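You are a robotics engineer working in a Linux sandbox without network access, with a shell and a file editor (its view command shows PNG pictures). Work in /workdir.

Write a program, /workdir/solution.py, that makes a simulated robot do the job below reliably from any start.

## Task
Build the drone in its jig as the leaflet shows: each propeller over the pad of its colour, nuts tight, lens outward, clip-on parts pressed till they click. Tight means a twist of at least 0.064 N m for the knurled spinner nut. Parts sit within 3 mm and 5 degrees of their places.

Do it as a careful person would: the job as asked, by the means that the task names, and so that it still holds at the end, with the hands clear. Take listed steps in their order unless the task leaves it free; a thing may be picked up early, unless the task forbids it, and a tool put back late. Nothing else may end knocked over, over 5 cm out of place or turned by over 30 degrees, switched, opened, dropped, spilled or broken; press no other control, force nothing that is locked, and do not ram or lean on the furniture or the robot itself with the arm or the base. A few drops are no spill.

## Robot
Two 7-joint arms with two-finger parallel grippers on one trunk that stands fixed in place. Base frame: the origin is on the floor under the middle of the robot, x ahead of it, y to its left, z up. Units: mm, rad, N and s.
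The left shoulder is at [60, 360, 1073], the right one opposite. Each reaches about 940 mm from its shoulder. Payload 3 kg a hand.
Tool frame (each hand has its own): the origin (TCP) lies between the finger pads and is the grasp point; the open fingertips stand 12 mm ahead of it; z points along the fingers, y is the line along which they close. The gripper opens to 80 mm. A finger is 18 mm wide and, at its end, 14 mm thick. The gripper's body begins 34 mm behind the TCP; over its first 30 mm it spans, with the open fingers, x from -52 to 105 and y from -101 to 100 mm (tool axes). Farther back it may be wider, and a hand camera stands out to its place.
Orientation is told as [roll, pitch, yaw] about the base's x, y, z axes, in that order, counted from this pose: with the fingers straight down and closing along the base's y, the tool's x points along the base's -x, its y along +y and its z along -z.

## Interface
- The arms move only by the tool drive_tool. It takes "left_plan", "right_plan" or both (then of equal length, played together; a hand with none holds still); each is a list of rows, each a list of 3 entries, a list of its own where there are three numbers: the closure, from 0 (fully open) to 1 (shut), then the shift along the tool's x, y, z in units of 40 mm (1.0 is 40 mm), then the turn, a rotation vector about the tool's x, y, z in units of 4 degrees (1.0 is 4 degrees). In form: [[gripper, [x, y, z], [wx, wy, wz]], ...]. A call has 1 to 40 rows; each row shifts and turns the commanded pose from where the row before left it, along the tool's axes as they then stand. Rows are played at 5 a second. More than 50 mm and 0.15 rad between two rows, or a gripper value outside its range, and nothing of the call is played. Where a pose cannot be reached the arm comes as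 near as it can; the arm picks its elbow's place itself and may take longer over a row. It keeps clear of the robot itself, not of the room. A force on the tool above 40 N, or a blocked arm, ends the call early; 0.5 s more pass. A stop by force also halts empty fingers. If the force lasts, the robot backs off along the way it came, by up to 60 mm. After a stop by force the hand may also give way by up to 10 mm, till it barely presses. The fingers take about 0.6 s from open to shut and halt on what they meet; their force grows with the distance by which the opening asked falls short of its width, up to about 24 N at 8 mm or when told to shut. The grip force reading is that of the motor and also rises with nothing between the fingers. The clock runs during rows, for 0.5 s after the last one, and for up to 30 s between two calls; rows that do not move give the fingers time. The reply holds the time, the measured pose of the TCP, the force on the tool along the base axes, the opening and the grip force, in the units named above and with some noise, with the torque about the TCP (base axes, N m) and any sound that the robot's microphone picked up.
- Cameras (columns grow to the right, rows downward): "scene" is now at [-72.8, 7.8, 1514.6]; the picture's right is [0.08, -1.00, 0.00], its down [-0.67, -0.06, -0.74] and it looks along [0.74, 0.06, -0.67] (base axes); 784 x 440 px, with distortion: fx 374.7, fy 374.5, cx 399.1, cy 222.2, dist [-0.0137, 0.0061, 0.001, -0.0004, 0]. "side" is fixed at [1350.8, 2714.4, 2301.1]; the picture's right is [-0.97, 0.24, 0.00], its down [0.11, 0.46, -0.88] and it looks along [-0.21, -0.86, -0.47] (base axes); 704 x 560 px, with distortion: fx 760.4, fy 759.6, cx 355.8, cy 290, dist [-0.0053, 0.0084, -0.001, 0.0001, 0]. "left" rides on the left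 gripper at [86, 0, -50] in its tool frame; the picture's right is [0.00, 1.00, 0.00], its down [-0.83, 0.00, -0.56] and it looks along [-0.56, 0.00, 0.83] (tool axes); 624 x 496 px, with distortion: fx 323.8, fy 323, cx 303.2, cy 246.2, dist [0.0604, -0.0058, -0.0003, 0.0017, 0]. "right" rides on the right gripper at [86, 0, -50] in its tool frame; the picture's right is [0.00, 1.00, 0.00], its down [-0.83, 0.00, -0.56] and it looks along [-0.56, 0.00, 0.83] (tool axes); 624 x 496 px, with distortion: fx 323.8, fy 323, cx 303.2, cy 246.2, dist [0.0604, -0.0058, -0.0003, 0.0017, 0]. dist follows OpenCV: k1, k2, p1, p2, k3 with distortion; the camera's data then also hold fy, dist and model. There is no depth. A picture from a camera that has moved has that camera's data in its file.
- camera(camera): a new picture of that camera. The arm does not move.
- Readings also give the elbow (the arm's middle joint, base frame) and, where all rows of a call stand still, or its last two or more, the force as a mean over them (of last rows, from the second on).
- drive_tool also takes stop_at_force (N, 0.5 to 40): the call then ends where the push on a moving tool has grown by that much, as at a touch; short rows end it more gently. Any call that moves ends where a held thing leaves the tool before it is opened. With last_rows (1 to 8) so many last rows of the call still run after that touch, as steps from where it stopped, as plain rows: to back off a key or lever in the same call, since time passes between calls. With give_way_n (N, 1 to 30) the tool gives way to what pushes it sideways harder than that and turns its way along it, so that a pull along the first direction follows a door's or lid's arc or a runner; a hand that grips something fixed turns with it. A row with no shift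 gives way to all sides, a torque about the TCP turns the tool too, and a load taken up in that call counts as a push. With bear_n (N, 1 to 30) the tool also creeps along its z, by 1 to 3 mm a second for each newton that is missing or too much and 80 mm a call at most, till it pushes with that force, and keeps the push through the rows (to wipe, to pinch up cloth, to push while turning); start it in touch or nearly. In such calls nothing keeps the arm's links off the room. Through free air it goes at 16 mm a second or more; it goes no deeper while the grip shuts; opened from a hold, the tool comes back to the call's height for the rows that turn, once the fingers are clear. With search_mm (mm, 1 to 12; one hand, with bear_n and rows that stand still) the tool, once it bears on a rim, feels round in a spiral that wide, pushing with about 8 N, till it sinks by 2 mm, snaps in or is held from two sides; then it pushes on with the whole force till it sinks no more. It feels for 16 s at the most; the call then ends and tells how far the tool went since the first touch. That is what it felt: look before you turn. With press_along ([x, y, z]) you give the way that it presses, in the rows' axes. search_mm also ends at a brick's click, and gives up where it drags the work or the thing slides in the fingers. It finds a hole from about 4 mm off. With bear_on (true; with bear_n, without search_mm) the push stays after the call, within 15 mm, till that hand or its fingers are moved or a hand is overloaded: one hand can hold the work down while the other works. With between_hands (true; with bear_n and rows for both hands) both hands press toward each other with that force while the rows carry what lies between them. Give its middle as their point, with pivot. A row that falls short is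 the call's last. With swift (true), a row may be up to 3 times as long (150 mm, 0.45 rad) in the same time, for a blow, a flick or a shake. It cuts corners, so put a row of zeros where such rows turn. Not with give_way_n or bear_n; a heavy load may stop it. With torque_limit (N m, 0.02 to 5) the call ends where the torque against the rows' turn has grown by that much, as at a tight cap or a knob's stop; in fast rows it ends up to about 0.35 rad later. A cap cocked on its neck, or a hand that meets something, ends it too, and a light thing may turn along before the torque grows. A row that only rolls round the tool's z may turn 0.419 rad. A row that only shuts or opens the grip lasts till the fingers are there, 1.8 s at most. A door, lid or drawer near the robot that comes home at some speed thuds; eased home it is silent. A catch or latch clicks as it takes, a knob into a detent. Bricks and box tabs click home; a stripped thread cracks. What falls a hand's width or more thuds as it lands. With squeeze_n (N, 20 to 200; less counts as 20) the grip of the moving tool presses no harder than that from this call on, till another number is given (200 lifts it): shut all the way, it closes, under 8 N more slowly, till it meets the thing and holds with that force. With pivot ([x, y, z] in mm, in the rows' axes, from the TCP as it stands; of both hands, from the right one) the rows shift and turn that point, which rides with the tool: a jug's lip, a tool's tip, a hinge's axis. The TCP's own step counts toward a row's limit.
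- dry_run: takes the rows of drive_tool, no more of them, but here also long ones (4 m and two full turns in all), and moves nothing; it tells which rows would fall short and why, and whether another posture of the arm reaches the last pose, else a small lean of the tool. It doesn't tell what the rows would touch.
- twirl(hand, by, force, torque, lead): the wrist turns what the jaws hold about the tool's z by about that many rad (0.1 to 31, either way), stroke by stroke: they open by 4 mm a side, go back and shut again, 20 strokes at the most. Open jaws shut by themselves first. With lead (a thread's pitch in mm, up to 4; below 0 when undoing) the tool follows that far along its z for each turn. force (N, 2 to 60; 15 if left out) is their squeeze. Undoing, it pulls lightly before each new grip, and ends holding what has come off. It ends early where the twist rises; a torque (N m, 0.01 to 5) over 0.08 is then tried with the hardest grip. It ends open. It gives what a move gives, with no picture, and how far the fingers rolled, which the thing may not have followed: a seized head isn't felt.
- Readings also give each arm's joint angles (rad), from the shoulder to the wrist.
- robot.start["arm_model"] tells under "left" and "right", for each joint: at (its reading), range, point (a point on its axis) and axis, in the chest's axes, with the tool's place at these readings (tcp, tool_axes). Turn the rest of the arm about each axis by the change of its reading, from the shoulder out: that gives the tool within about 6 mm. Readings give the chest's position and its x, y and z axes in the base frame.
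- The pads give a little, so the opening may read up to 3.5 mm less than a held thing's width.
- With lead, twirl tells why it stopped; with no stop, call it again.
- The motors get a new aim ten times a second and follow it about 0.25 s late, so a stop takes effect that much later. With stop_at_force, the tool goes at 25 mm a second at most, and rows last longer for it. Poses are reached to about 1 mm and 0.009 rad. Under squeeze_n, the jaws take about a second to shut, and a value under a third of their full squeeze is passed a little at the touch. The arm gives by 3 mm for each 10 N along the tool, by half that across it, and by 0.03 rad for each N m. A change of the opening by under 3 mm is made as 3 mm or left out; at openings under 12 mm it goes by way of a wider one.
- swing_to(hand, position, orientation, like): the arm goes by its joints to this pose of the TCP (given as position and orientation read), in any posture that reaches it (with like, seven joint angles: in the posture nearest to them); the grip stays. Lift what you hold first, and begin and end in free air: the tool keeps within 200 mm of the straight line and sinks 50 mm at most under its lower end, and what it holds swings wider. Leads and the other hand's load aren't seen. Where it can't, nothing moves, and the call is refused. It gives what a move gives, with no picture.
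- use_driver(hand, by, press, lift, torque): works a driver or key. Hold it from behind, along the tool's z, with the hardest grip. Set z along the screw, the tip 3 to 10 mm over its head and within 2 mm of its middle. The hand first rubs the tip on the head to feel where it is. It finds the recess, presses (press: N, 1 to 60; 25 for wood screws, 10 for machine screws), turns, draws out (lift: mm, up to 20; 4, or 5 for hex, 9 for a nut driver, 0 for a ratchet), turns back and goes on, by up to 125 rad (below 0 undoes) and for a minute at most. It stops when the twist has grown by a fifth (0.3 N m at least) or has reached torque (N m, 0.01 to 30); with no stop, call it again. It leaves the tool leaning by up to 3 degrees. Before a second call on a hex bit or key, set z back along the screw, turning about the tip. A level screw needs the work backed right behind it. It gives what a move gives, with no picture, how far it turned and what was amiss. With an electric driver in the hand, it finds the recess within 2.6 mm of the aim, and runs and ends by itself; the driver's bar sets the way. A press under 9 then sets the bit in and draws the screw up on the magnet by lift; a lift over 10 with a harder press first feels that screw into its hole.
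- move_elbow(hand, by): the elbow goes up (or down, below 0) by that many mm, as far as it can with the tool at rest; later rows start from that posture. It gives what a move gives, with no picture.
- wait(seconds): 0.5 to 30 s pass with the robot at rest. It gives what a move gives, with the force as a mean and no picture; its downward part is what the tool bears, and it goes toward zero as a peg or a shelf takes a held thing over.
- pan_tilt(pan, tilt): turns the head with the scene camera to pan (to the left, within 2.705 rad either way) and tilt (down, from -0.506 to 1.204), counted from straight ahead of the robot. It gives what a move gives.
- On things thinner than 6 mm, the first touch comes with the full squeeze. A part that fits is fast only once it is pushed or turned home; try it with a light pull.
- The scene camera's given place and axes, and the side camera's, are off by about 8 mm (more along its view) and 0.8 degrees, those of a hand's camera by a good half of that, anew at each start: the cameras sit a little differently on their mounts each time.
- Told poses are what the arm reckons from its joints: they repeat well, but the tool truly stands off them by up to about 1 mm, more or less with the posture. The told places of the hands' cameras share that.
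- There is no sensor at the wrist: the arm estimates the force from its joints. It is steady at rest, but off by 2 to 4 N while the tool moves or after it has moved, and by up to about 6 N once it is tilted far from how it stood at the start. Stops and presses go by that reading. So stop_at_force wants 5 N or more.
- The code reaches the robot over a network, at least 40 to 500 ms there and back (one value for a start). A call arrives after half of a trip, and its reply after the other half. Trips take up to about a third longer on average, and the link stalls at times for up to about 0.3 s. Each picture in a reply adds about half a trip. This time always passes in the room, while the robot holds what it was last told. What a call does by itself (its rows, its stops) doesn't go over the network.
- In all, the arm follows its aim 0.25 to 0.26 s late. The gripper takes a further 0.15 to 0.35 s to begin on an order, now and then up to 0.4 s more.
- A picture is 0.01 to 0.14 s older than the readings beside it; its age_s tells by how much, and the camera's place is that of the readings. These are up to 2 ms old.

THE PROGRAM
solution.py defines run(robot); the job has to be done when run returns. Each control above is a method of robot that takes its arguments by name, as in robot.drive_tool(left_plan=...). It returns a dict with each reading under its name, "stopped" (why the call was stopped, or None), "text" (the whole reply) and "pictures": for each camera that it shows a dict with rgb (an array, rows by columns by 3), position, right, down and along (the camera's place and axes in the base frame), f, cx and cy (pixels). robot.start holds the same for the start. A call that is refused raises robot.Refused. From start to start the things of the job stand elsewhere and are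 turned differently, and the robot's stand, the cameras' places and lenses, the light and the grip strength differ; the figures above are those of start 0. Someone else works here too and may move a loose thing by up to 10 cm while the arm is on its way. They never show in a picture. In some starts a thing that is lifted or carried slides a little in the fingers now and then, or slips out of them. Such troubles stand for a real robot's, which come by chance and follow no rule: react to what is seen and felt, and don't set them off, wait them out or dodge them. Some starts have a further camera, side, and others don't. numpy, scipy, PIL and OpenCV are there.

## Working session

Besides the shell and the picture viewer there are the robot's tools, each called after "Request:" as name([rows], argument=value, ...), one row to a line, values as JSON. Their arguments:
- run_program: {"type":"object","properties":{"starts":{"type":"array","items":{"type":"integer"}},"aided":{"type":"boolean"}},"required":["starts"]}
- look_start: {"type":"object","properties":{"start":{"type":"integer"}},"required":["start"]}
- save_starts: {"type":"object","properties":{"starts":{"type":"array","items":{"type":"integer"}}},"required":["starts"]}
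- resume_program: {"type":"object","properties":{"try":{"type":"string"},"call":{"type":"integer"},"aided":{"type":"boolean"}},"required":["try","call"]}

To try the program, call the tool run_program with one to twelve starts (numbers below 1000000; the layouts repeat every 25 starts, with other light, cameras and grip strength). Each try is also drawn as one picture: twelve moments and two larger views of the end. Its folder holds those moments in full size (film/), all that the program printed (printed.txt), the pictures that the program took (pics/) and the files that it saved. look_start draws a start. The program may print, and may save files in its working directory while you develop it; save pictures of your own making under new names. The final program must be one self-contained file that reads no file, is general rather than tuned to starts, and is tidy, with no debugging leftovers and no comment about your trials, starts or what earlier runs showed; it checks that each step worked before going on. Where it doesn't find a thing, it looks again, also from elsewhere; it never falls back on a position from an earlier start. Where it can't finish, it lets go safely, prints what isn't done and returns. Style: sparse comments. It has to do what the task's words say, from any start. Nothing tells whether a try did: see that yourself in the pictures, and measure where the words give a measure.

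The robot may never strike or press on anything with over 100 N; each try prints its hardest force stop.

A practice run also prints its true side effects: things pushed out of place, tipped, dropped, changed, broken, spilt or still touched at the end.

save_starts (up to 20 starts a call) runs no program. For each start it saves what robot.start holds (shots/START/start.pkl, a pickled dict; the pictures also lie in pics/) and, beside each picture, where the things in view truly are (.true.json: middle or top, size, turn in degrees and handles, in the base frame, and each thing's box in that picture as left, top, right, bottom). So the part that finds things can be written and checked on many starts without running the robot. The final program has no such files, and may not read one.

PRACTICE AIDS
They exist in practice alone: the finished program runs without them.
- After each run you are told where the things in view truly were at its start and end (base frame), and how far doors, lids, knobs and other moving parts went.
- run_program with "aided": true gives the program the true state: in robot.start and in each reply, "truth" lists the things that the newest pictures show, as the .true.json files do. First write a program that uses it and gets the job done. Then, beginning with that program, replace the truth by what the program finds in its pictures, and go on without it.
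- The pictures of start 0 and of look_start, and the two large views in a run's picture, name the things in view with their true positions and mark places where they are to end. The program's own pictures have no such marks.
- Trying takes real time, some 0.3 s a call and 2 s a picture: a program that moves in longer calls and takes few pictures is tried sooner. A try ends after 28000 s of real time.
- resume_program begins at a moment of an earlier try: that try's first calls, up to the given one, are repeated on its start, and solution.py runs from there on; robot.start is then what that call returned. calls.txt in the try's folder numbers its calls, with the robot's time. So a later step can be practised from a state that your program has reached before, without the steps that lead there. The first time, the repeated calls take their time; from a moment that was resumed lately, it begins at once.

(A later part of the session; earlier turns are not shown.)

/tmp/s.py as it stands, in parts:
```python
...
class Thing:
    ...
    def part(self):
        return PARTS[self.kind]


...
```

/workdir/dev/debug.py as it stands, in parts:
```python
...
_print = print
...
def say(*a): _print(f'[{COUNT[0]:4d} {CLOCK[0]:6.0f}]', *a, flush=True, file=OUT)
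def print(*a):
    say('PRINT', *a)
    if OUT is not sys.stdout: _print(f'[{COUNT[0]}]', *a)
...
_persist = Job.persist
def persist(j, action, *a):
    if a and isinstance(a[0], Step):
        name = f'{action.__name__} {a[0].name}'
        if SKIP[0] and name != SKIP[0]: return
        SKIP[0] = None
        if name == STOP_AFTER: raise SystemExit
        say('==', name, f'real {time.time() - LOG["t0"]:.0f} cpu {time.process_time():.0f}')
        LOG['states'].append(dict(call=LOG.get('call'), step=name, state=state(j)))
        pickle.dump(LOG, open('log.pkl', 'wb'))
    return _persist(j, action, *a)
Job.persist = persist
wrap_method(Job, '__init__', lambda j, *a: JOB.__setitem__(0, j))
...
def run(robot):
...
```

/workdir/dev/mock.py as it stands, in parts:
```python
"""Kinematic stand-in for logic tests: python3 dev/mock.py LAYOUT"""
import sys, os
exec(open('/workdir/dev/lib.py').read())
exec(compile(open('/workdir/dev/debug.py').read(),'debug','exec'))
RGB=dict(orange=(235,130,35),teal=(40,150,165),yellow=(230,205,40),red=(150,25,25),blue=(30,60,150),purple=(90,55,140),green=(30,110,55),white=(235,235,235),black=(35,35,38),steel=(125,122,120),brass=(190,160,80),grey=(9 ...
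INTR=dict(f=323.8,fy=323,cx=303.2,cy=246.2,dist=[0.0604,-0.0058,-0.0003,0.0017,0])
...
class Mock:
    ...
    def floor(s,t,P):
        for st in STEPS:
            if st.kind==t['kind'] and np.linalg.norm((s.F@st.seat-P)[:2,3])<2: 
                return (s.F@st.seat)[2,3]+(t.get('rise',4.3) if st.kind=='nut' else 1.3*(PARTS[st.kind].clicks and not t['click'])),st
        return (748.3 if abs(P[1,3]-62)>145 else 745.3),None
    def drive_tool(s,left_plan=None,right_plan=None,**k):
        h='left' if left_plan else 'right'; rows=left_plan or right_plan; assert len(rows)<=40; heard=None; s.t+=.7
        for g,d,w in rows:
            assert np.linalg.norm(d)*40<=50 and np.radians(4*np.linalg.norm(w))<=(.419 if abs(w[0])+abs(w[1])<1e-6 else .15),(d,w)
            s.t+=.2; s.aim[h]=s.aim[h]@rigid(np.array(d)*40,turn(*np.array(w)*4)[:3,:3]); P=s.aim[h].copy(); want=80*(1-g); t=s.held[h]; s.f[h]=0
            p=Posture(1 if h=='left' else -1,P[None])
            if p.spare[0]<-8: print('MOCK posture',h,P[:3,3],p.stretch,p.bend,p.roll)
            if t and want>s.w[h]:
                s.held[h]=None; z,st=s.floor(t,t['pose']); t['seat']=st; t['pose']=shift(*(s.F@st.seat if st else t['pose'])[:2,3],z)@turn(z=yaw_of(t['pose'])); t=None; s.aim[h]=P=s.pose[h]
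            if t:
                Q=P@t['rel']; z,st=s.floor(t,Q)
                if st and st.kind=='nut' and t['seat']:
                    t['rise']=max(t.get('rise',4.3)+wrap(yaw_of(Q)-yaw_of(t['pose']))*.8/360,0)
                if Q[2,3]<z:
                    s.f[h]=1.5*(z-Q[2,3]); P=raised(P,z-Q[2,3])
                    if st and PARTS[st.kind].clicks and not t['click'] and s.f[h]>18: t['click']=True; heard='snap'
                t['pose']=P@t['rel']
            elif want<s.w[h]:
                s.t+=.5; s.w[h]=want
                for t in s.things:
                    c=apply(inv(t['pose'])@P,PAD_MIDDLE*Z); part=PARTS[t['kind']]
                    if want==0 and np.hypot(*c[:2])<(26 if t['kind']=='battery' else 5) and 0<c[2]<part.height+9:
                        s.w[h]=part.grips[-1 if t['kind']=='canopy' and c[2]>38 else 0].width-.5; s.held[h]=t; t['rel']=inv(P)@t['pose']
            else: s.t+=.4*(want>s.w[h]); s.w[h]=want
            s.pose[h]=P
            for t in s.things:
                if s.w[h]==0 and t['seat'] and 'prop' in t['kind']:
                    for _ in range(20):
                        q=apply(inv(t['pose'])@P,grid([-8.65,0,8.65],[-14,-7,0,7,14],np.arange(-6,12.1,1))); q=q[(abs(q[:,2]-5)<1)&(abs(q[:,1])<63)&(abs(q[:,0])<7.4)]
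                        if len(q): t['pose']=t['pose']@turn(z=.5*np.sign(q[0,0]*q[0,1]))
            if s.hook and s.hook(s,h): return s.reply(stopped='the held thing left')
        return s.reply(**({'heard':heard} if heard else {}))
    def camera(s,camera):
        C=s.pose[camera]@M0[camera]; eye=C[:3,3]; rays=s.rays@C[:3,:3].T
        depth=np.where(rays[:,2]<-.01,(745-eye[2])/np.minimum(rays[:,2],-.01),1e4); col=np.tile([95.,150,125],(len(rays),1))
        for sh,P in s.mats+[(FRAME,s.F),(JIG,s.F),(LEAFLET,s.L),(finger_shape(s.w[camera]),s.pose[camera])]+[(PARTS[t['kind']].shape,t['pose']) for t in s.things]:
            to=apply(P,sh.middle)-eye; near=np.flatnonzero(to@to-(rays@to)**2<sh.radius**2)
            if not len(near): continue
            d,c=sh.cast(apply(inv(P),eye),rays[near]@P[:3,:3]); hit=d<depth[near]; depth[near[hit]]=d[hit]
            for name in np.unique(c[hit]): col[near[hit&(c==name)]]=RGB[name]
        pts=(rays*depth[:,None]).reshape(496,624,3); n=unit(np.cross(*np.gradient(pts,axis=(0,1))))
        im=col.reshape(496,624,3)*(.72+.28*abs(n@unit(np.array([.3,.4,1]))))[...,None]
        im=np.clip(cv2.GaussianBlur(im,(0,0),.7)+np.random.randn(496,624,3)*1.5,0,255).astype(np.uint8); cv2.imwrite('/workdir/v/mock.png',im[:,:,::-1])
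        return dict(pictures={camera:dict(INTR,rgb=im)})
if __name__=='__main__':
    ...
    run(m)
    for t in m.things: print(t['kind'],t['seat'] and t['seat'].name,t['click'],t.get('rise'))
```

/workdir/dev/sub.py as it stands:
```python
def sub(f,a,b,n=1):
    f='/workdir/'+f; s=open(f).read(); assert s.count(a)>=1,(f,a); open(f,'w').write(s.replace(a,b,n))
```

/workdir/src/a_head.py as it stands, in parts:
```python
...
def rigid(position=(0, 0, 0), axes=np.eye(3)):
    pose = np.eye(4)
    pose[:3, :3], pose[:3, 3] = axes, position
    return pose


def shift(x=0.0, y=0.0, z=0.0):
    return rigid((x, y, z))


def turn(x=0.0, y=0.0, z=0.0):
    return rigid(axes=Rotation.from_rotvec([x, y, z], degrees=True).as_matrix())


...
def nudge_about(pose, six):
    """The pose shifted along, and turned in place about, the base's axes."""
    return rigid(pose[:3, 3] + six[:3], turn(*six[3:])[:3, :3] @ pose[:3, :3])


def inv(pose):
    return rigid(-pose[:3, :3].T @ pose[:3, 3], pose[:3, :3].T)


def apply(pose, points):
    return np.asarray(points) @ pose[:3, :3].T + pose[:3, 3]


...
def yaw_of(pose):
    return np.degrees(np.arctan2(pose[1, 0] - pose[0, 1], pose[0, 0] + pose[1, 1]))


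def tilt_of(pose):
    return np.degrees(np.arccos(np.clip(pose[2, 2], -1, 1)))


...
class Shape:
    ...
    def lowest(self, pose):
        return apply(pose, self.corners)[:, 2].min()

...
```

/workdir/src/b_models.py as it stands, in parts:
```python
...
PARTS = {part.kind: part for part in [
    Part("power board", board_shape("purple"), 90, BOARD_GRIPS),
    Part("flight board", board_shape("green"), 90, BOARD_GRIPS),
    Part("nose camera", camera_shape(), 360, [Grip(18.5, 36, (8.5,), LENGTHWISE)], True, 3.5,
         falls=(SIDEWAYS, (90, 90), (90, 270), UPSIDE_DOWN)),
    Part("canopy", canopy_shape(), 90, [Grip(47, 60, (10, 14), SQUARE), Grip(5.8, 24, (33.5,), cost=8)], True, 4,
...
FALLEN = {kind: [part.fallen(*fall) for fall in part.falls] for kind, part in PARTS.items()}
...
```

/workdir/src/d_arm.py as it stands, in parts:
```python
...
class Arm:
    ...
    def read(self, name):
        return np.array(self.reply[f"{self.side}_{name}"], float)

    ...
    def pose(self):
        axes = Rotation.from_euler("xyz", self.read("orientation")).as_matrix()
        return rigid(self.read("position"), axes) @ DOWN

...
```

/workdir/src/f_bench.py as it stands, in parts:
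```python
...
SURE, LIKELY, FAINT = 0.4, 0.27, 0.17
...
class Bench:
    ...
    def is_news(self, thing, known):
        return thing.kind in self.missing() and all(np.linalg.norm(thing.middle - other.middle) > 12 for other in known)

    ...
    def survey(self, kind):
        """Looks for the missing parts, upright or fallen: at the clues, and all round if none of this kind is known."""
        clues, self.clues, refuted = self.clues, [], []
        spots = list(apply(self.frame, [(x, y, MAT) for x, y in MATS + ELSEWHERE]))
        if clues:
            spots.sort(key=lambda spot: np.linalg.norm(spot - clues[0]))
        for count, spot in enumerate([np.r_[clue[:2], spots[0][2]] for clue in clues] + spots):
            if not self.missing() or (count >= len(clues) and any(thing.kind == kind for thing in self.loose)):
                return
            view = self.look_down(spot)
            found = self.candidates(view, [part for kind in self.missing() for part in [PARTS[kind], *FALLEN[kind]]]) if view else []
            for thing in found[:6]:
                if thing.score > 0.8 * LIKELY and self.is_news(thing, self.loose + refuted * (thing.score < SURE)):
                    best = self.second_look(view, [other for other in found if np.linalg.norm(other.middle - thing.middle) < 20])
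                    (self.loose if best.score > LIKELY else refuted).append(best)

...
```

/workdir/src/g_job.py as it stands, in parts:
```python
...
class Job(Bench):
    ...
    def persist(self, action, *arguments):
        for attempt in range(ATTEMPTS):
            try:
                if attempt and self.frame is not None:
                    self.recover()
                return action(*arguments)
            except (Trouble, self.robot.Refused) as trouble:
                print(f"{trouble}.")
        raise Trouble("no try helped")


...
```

```bash
cd /workdir && cat > /tmp/e5.py <<'EOF'
exec(open('/workdir/dev/sub.py').read())
sub('src/f_bench.py','''                if thing.score > 0.8 * LIKELY and self.is_news(thing, self.loose + refuted * (thing.score < SURE)):
''','''                if thing.score > 0.8 * LIKELY and self.is_news(thing, self.loose + (refuted if thing.score < SURE else [])):
''')
sub('src/g_job.py','except (Trouble, self.robot.Refused) as trouble:','except Exception as trouble:')
sub('dev/debug.py','''    return _persist(j, action, *a)
''','''    def traced(*a):
        try: return action(*a)
        except Exception as e:
            if not isinstance(e, Trouble): say('CRASH', traceback.format_exc()[-900:])
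            raise
    return _persist(j, traced, *a)
''')
m='dev/mock.py'
sub(m,"RGB=dict(","RGB=dict(tip=(150,150,150),")
sub(m,'''            if st.kind==t['kind'] and np.linalg.norm((s.F@st.seat-P)[:2,3])<2: ''','''            if st.kind==t['kind'] and np.linalg.norm((s.F@st.seat-P)[:2,3])<2 and tilt_of(P)<10: ''')
sub(m,"return (748.3 if abs(P[1,3]-62)>145 else 745.3),None","return (748.4 if abs(P[1,3]-62)>145 else 742.7)+P[2,3]-PARTS[t['kind']].shape.lowest(P),None")
sub(m,'''                s.held[h]=None; z,st=s.floor(t,t['pose']); t['seat']=st; t['pose']=shift(*(s.F@st.seat if st else t['pose'])[:2,3],z)@turn(z=yaw_of(t['pose'])); t=None; s.aim[h]=P=s.pose[h]
''','''                s.held[h]=None; z,st=s.floor(t,t['pose']); t['seat']=st; Q=t['pose']; R=[np.eye(4)]+[p.rest for p in FALLEN[t['kind']]]
                if not st and Q[2,3]-z>25 and np.random.rand()<.8: Q=Q@rigid(axes=R[np.random.randint(len(R))][:3,:3]); Q=nudge_about(Q,[0,0,0,0,0,np.random.rand()*360])
                up=Q[2,:3].copy(); per=PARTS[t['kind']].period or 5; ups=np.array([r[2,:3]@turn(z=a)[:3,:3] for r in R for a in np.arange(0,360,per)]); want_up=Q[:3,:3]@ups[(ups@up).argmax()]
                Q=rigid(Q[:3,3],Rotation.align_vectors([Z],[want_up])[0].as_matrix()@Q[:3,:3]); z,_=s.floor(t,Q)
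                t['pose']=rigid([*(s.F@st.seat if st else Q)[:2,3],z],Q[:3,:3]); t=None; s.aim[h]=P=s.pose[h]
''')
sub(m,'''                    if want==0 and np.hypot(*c[:2])<(26 if t['kind']=='battery' else 5) and 0<c[2]<part.height+9:
                        s.w[h]=part.grips[-1 if t['kind']=='canopy' and c[2]>38 else 0].width-.5; s.held[h]=t; t['rel']=inv(P)@t['pose']
''','''                    q=apply(inv(P)@t['pose'],part.shape.points); q=q[(abs(q[:,0])<8.7)&(q[:,2]>-5.2)&(q[:,2]<12)&(abs(q[:,1])<34)]
                    if want==0 and len(q) and q[:,1].min()<0<q[:,1].max() and (not t['seat'] or t['kind']=='nut'):
                        s.w[h]=(14 if 'prop' in t['kind'] else np.ptp(q[:,1]))-.5; s.held[h]=t; t['rel']=inv(P)@t['pose']
''')
sub(m,"(745-eye[2])","(742.7-eye[2])")
sub(m,"    def camera(s,camera):","    def dry_run(s,**k): return dict(text='every row is in reach')\n    def camera(s,camera):")
sub(m,"return dict(pictures={camera:dict(INTR,rgb=im)})","return dict(pictures={camera:dict(INTR,rgb=im)},clock=s.t)")
sub(m,"    run(m)\n","    m.start['pictures']=m.camera('left')['pictures']; run(m)\n")
sub(m,"print(t['kind'],t['seat']","_print(t['kind'],round(tilt_of(t['pose'])),t['seat']")
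EOF
python3 /tmp/e5.py; export OMP_NUM_THREADS=1; (timeout 500 python3 dev/mock.py 10 /workdir/dev/ex22.py > /tmp/m10.txt 2>&1 &  timeout 500 python3 dev/mock.py 12 /workdir/dev/ex22.py > /tmp/m12.txt 2>&1; wait); grep -v "  frame\|  load\|  sight\|  lower\|RECOVER\|  took\|  follow" /tmp/m10.txt | cut -c1-200 | head -120
```

```text
[  20     39]  bearings [769.73  62.39 781.95] [array([ 2.54, -2.13,  3.52,  0.16, -0.06,  0.33]), array([ 4.68,  1.55,  1.  ,  0.33, -0.46, -0.28])] [996.33 207.26 742.86]
[  29     56]   stock [('teal propeller', 0.76), ('teal propeller', 0.74), ('orange propeller', 0.73), ('nut', 0.64), ('nut', 0.6), ('nut', 0.6), ('orange propeller', 0.79), ('nut', 0.63), ('motor', 0
[  29     56] == install nose camera real 14 cpu 14
[  29     56]  take nose camera right cost 6.9 w18.5 [ 653.78 -274.18  748.55] az-3 t0 W521 b28 r-169 s0 -> az-0 t0 W685 b56 r-147 s0
[  38     69]   DROPPED nose camera row 5 of 16 [ -95.51 -202.04   72.17]
[  38     69] PRINT practice drop.
[  42     75]   cands []
[  44     77]   cands [(('nose camera', 2), 0.18, 662.0, -218.0)]
[  46     79]   cands []
[  48     82]   cands []
[  50     84]   cands []
[  52     88]   cands [(('nose camera', 2), 0.18, 661.0, -219.0)]
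[  54     91]   cands []
[  56     93]   cands []
[  59    102]   cands []
[  62    111]   cands []
[  65    121]   cands []
[  67    123]   cands []
[  69    126]   cands []
[  71    128]   cands []
[  73    131]   cands []
[  75    135]   cands []
[  77    137]   cands []
[  77    137] PRINT no nose camera is to be seen.
[  79    140]   cands []
[  81    142]   cands []
[  84    151]   cands []
[  86    153]   cands []
[  89    162]   cands []
[  91    165]   cands []
[  94    173]   cands []
[  97    182]   cands []
[ 100    192]   cands []
[ 103    200]   cands []
[ 106    207]   cands []
[ 109    214]   cands []
[ 112    223]   cands []
[ 115    232]   cands []
[ 118    241]   cands []
[ 118    241] PRINT no nose camera is to be seen.
[ 121    250]   cands []
[ 123    252]   cands []
[ 126    261]   cands []
[ 128    263]   cands []
[ 131    272]   cands []
[ 133    275]   cands []
[ 136    283]   cands []
[ 139    292]   cands []
[ 142    301]   cands []
[ 145    310]   cands []
[ 148    316]   cands []
[ 151    324]   cands []
[ 154    332]   cands []
[ 157    341]   cands []
[ 160    351]   cands []
[ 160    351] PRINT no nose camera is to be seen.
[ 160    351] FAILED nose camera
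[ 160    351] == install battery real 32 cpu 32
[ 160    351]  take antenna right cost 7.5 w15.7 [ 847.3  -292.34  748.44] az0 t8 W678 b46 r-174 s1 -> az20 t8 W583 b31 r-158 s5
[ 169    365]   DROPPED antenna row 7 of 21 [ -39.85 -176.44  119.92]
[ 169    365] PRINT practice drop.
[ 172    368]   cands [(('antenna', 0), 0.64, 735.0, -178.0)]
[ 174    371]   second ('antenna', 0) 0.65 [ -58.44 -242.62  -33.66] yaw -174 tilt 0.0
[ 176    374]   cands []
[ 176    374]  take battery right cost 14.6 w33.5 [ 875.7  -230.93  748.5 ] az-3 t27 W654 b17 r-152 s19 -> az-0 t27 W699 b35 r-132 s24
[ 195    397]     ! drive_tool None snap
[ 196    399]   press True 809.1/0 809.2/3 809.2/6 809.3/9 809.2/12 809.3/15 809.3/18 809.3/0
[ 199    402]   gauge battery [ 0.04 -0.01  0.02  0.    0.   -0.23] 0.46
[ 199    402] == install near right motor real 36 cpu 36
[ 199    402]  take motor right cost 7.2 w27.3 [ 655.   -138.96  748.37] az10 t0 W555 b33 r-170 s0 -> az20 t0 W621 b45 r-172 s0
[ 208    415]   DROPPED motor row 1 of 9 [-106.95 -174.34   40.59]
[ 208    415] PRINT practice drop.
[ 212    420]   cands [('motor', 0.73, 655.0, -139.0), (('motor', 1), 0.45, 655.0, -139.0), (('motor', 0), 0.36, 658.0, -137.0)]
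[ 214    424]   second motor 0.72 [-114.8  -201.28  -33.66] yaw 0 tilt 0.0
[ 216    426]   cands [(('nose camera', 2), 0.21, 661.0, -218.0)]
[ 216    426]  take motor right cost 7.2 w27.3 [ 655.03 -139.04  748.36] az10 t0 W555 b33 r-169 s0 -> az20 t0 W621 b45 r-172 s0
[ 234    448]   gauge near right motor [ 0.02 -0.01  0.05  0.    0.   20.23] 0.65
[ 234    448] == install near left motor real 40 cpu 40
[ 234    448]  take motor left cost 9.4 w27.3 [ 652.   -203.83  748.35] az-41 t15 W689 b37 r-176 s1 -> az30 t15 W546 b26 r-109 s26
[ 238    460] PRINT the motor is not where it was.
[ 242    472]   cands [('motor', 0.43, 652.0, -204.0), (('motor', 1), 0.34, 651.0, -204.0), (('motor', 0), 0.26, 651.0, -203.0)]
[ 244    476]   second motor 0.37 [-118.1  -266.04  -33.66] yaw -1 tilt 0.0
[ 244    476]  take motor left cost 9.4 w27.3 [ 651.71 -203.78  748.35] az-41 t15 W689 b37 r-177 s1 -> az30 t15 W546 b26 r-109 s26
[ 251    491] PRINT the fingers shut to 20 mm on the motor.
[ 256    504]   cands [('motor', 0.43, 652.0, -204.0), (('motor', 1), 0.29, 651.0, -204.0), (('motor', 0), 0.26, 651.0, -203.0)]
[ 258    508]   second motor 0.37 [-117.92 -266.12  -33.56] yaw -1 tilt 0.0
[ 258    508]  take motor left cost 9.4 w27.3 [ 651.88 -203.86  748.45] az-41 t15 W689 b37 r-177 s1 -> az30 t15 W546 b26 r-109 s26
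[ 265    523] PRINT the fingers shut to 20 mm on the motor.
[ 270    536]   cands [('motor', 0.44, 652.0, -204.0), (('motor', 1), 0.3, 652.0, -204.0), (('motor', 0), 0.25, 651.0, -203.0)]
[ 272    540]   second motor 0.37 [-117.95 -265.99  -33.71] yaw -1 tilt 0.0
[ 272    540]  take motor left cost 9.4 w27.3 [ 651.86 -203.73  748.3 ] az-41 t15 W689 b37 r-177 s1 -> az30 t15 W546 b26 r-109 s26
[ 279    555] PRINT the fingers shut to 20 mm on the motor.
[ 279    555] FAILED near left motor
[ 281    558] == install near right propeller real 53 cpu 53
[ 284    568]   cands [('motor', 0.43, 652.0, -204.0), (('motor', 1), 0.3, 652.0, -204.0), (('motor', 0), 0.19, 652.0, -202.0)]
[ 286    573]   second motor 0.37 [-117.87 -266.02  -33.63] yaw -1 tilt 0.0
[ 286    573]  take teal propeller left cost 10.4 w14 [748.24 337.05 756.53] az86 t0 W608 b40 r-92 s0 -> az40 t0 W652 b51 r-108 s0
[ 296    592]   DROPPED teal propeller row 11 of 16 [-73.92 -61.57  71.95]
[ 296    592] PRINT practice drop.
[ 301    605]   cands []
[ 304    615]   cands []
[ 304    615]  take teal propeller left cost 10.4 w14 [817.84 332.98 756.43] az86 t0 W677 b52 r-92 s0 -> az40 t0 W652 b51 r-108 s0
[ 320    636]   gauge near right propeller [  0.01  -0.    -0.22   0.     0.   -49.93] 0.65
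[ 320    636] == install near right nut real 60 cpu 60
[ 320    636]  take nut left cost 8.6 w15.7 [671.   240.01 748.64] az80 t0 W544 b31 r-89 s0 -> az-20 t0 W651 b52 r-168 s0
[ 329    651]   DROPPED nut row 10 of 18 [-83.29  -9.95  71.9 ]
[ 329    651] PRINT practice drop.
[ 334    664]   cands [('nut', 0.46, 681.0, 93.0), ('teal propeller', 0.19, 637.0, -72.0), (('nut', 0), 0.19, 682.0, 92.0)]
[ 337    674]   second nut 0.52 [-91.66  31.19 -38.69] yaw 0 tilt 0.0
[ 339    677]   cands []
[ 339    677]  take nut left cost 8.6 w15.7 [740.85 235.34 748.61] az80 t0 W613 b40 r-89 s0 -> az-20 t0 W651 b52 r-168 s0
[ 354    697]   gauge near right nut [  0.01   0.     4.29   0.     0.   -20.02] 0.53
[ 354    697] == install antenna real 65 cpu 65
[ 354    697]  take motor right cost 8.6 w27.3 [ 716.82 -207.15  748.52] az-82 t0 W595 b37 r-85 s0 -> az-180 t0 W615 b40 r38 s0
[ 364    716]   DROPPED motor row 3 of 21 [ -74.74 -230.2    59.91]
[ 364    716] PRINT practice drop.
[ 368    721]   cands [(('motor', 1), 0.71, 717.0, -207.0)]
[ 370    725]   second ('motor', 1) 0.66 [ -52.79 -269.31  -33.39] yaw -58 tilt 0.0
[ 372    727]   cands []
[ 372    727]  take ('motor', 1) right cost 27.0 w27.3 [ 717.02 -207.11  748.55] az-58 t24 W632 b57 r-131 s26 -> az-20 t46 W589 b41 r-50 s79
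```

```bash
cd /workdir && grep -c CRASH /tmp/m10.txt /tmp/m12.txt; grep -v "  frame\|  load\|  sight\|  lower\|RECOVER\|  took\|  follow\|cands \[\]" /tmp/m10.txt | cut -c1-200 | tail -n +86 | head -50; grep -v "  frame\|  load\|  sight\|  lower\|RECOVER\|  took\|  follow\|cands" /tmp/m12.txt | cut -c1-200 | head -70
```

```text
/tmp/m10.txt:1
/tmp/m12.txt:0
    def floor(s,t,P):
    
  File "debug", line 20, in carry
    r[h+'_position']=s.pose[h][:3,3]+np.random.randn(3)*.1; r[h+'_orientation']=Rotation.from_matrix((s.pose[h]@inv(DOWN))[:3,:3]).as_euler('xyz')
                                                                             ^^^^^^^^^^^^^^^^^^^^^^^^^^^^^^^^
  File "<string>", line 17, in __eq__
ValueError: The truth value of an array with more than one element is ambiguous. Use a.any() or a.all()

[ 415    801] PRINT The truth value of an array with more than one element is ambiguous. Use a.any() or a.all().
[ 418    805] PRINT The truth value of an array with more than one element is ambiguous. Use a.any() or a.all().
[ 421    808] PRINT The truth value of an array with more than one element is ambiguous. Use a.any() or a.all().
[ 421    808] FAILED antenna
[ 424    812] PRINT Traceback (most recent call last):
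  File "<string>", line 24, in _run
  File "debug", line 103, in persist
  File "sol", line 1638, in persist
Trouble: no try helped

During handling of the above exception, another exception occurred:

Traceback (most recent call last):
  File "debug", line 114, in run
  File "<string>", line 27, in _run
  File "debug", line 48, in g
    t['pose']=P@t['rel']
    ^^^^^^^^^^^^
  File "sol", line 1628, in recover
  File "debug", line 48, in g
    t['pose']=P@t['rel']
    ^^^^^^^^^^^^
  File "sol", line 1431, in set_aside
  File "debug", line 49, in g
    elif want<s.w[h]:
          ^^^^^^^^^^^
  File "debug", line 61, in on_look
    q=apply(inv(t['pose'])@P,grid([-8.65,0,8.65],[-14,-7,0,7,14],np.arange(-6,12.1,1))); q=q[(abs(q[:,2]-5)<1)&(abs(q[:,1])<63)&(abs(q[:,0])<7.4)]
                                                                                            ^^^^^^^^^^^^^
  File "debug", line 23, in state
    def floor(s,t,P):
    
  File "debug", line 20, in carry
    r[h+'_position']=s.pose[h][:3,3]+np.random.randn(3)*.1; r[h+'_orientation']=Rotation.from_matrix((s.pose[h]@inv(DOWN))[:3,:3]).as_euler('xyz')
                                                                             ^^^^^^^^^^^^^^^^^^^^^^^^^^^^^^^^
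  File "<string>", line 17, in __eq__
ValueError: The truth value of an array with more than one element is ambiguous. Use a.any() or a.all()

[ 424    812] end real 79 cpu 79
motor 0 near right motor False None
orange propeller 0 None False None
motor 0 None False None
[  20     39]  bearings [769.82  62.37 782.  ] [array([ 2.53, -2.11,  3.48,  0.19, -0.06,  0.32]), array([ 4.75,  1.52,  1.02,  0.31, -0.5 , -0.26])] [1004.42  224.24  743.55]
[  29     56]   stock [('orange propeller', 0.75), ('teal propeller', 0.71), ('teal propeller', 0.68), ('nut', 0.67), ('nut', 0.65), ('nut', 0.6), ('orange propeller', 0.76), ('nut', 0.69), ('motor', 
[  29     56] == install nose camera real 14 cpu 14
[  29     56]  take nose camera right cost 6.9 w18.5 [ 642.45 -281.79  748.53] az1 t0 W509 b27 r-174 s0 -> az-0 t0 W685 b56 r-147 s0
[  38     70]   DROPPED nose camera row 10 of 16 [-72.11 -34.43  71.87]
[  38     70] PRINT practice drop.
[  44     79]   second ('nose camera', 1) 0.41 [ -91.98 -118.98  -39.11] yaw -116 tilt 0.0
[  44     79] PRINT the nose camera is out of reach.
[  45     81] PRINT the nose camera is out of reach.
[  45     81] PRINT the nose camera is out of reach.
[  45     81] FAILED nose camera
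[  45     81] == install battery real 19 cpu 19
[  45     81]  take antenna right cost 7.5 w15.7 [ 838.19 -279.    748.5 ] az0 t8 W670 b44 r-173 s1 -> az20 t8 W583 b31 r-158 s5
[  54     94]   DROPPED antenna row 3 of 21 [  31.81 -283.5   120.  ]
[  54     94] PRINT practice drop.
[  59    100]   second antenna 0.69 [  68.47 -341.28  -33.48] yaw 1 tilt 0.0
[  59    100]  take antenna right cost 7.5 w15.7 [ 838.28 -278.91  748.51] az1 t8 W670 b44 r-174 s1 -> az20 t8 W583 b31 r-158 s5
[  75    122]   set aside az20 t8 W579 b33 r-159 s4
[  75    122]  take battery right cost 15.4 w33.5 [ 860.05 -215.15  748.45] az3 t27 W640 b13 r-161 s14 -> az-0 t27 W699 b36 r-132 s24
[  94    146]     ! drive_tool None snap
[  95    148]   press True 809.3/1 809.0/4 809.3/7 809.1/10 809.0/13 809.1/16 809.1/19 809.0/0
[  98    150]   gauge battery [ 0.03 -0.05  0.05  0.    0.   -0.02] 0.44
[  98    150] == install near right motor real 24 cpu 25
[  98    150]  take motor right cost 7.2 w27.3 [ 630.95 -146.94  748.49] az10 t0 W530 b30 r-170 s0 -> az20 t0 W621 b45 r-172 s0
[ 107    164]   DROPPED motor row 1 of 9 [-125.13 -180.86   40.66]
[ 107    164] PRINT practice drop.
[ 113    173]   second motor 0.75 [-138.7  -209.45  -33.44] yaw 1 tilt 0.0
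[ 113    173]  take motor right cost 7.2 w27.3 [ 630.99 -146.93  748.62] az11 t0 W530 b30 r-171 s0 -> az20 t0 W621 b45 r-172 s0
[ 131    195]   gauge near right motor [ 0.01 -0.    0.01  0.    0.   20.06] 0.7
[ 131    195] == install near left motor real 28 cpu 28
[ 131    195]  take motor right cost 9.3 w27.3 [ 698.96 -208.06  748.54] az-40 t15 W556 b25 r-101 s29 -> az20 t15 W681 b40 r-154 s8
[ 140    210]   DROPPED motor row 8 of 16 [-74.12 -37.91  71.95]
[ 140    210] PRINT practice drop.
[ 148    221]   second motor 0.63 [ -77.46 -104.35  -39.  ] yaw -1 tilt 0.0
[ 148    221]  take motor right cost 9.3 w27.3 [ 694.95 -142.91  748.63] az-38 t15 W571 b28 r-98 s27 -> az20 t15 W681 b40 r-154 s8
[ 166    244]   gauge near left motor [ 0.02 -0.02  0.08  0.    0.   20.26] 0.72
[ 166    244] == install near right propeller real 32 cpu 32
[ 166    244]  take teal propeller left cost 10.3 w14 [813.15 363.92 756.63] az93 t0 W672 b51 r-87 s0 -> az10 t0 W652 b51 r-138 s0
[ 176    265]   DROPPED teal propeller row 7 of 16 [-23.19  68.46  50.98]
[ 176    265] PRINT practice drop.
[ 182    273]   second teal propeller 0.36 [-10.2  136.45 -39.3 ] yaw -69 tilt 0.0
[ 182    273]  take teal propeller left cost 10.3 w14 [743.25 359.66 756.6 ] az93 t0 W603 b39 r-87 s0 -> az10 t0 W652 b51 r-138 s0
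[ 198    294]   gauge near right propeller [ -0.     0.02  -0.18   0.     0.   -79.99] 0.67
[ 198    294] == install near right nut real 37 cpu 37
[ 198    294]  take nut left cost 9.6 w15.7 [749.2  257.85 748.64] az0 t0 W617 b40 r-172 s0 -> az-20 t0 W651 b52 r-168 s0
[ 207    308]   DROPPED nut row 2 of 14 [-34.59 131.17  71.99]
[ 207    308] PRINT practice drop.
[ 213    316]   second nut 0.64 [-20.75 195.62 -33.21] yaw 0 tilt 0.0
[ 213    316]  take nut left cost 9.6 w15.7 [749.07 257.87 748.68] az-0 t0 W617 b40 r-172 s0 -> az-20 t0 W651 b52 r-168 s0
[ 228    336]   gauge near right nut [  0.01   0.01   4.3    0.     0.   -20.04] 0.55
[ 228    336] == install antenna real 41 cpu 41
[ 228    336]  take antenna left cost 10.3 w15.7 [609.4   62.06 742.75] az80 t27 W584 b56 r-45 s30 -> az-20 t27 W691 b29 r-180 s0
[ 237    351]   DROPPED antenna row 1 of 20 [-142.76   -1.67   76.86]
[ 237    351] PRINT practice drop.
[ 245    373]   second ('antenna', 0) 0.62 [-142.18   53.95  -39.16] yaw 71 tilt 0.0
[ 245    373]  take ('antenna', 0) right cost 76.9 w15.7 [627.7  116.11 742.81] az-109 t0 W662 b48 r-31 s0 -> az-60 t0 W589 b36 r-78 s0
[ 260    399]   set aside az-60 t0 W584 b38 r-78 s0
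[ 264    405]   second ('antenna', 0) 0.65 [-212.3    21.23  -39.3 ] yaw 120 tilt 0.0
[ 264    405]  take ('antenna', 0) right cost 16.6 w15.7 [557.59  83.37 742.67] az-60 t50 W659 b76 r-42 s47 -> az100 t40 W696 b86 r-223 s31
[ 279    429]   set aside az100 t40 W692 b87 r-224 s31
[ 284    442]   second antenna 0.69 [-160.18    0.36  -39.18] yaw 0 tilt 0.0
[ 284    442]  take antenna left cost 10.3 w15.7 [609.72  62.52 742.79] az80 t27 W584 b56 r-45 s30 -> az-20 t27 W691 b29 r-180 s0
[ 302    470]   hold_down right az-100 t30 W581 b32 r-97 s51 sep [23.24] w 15.113848707919075 lag 1.9 [0. 0. 3.]
[ 308    475]     ! drive_tool None snap
[ 313    485]   press True 828.8/3 846.2/3 846.1/6 846.2/9 846.2/12 846.3/15 846.1/18 846.2/0 828.8/0
[ 316    488]   gauge antenna [ -0.01  -0.01   0.2    0.     0.   -19.95] 0.62
[ 317    493] end real 49 cpu 49
motor 0 near right motor False None
orange propeller 0 None False None
motor 0 None False None
```

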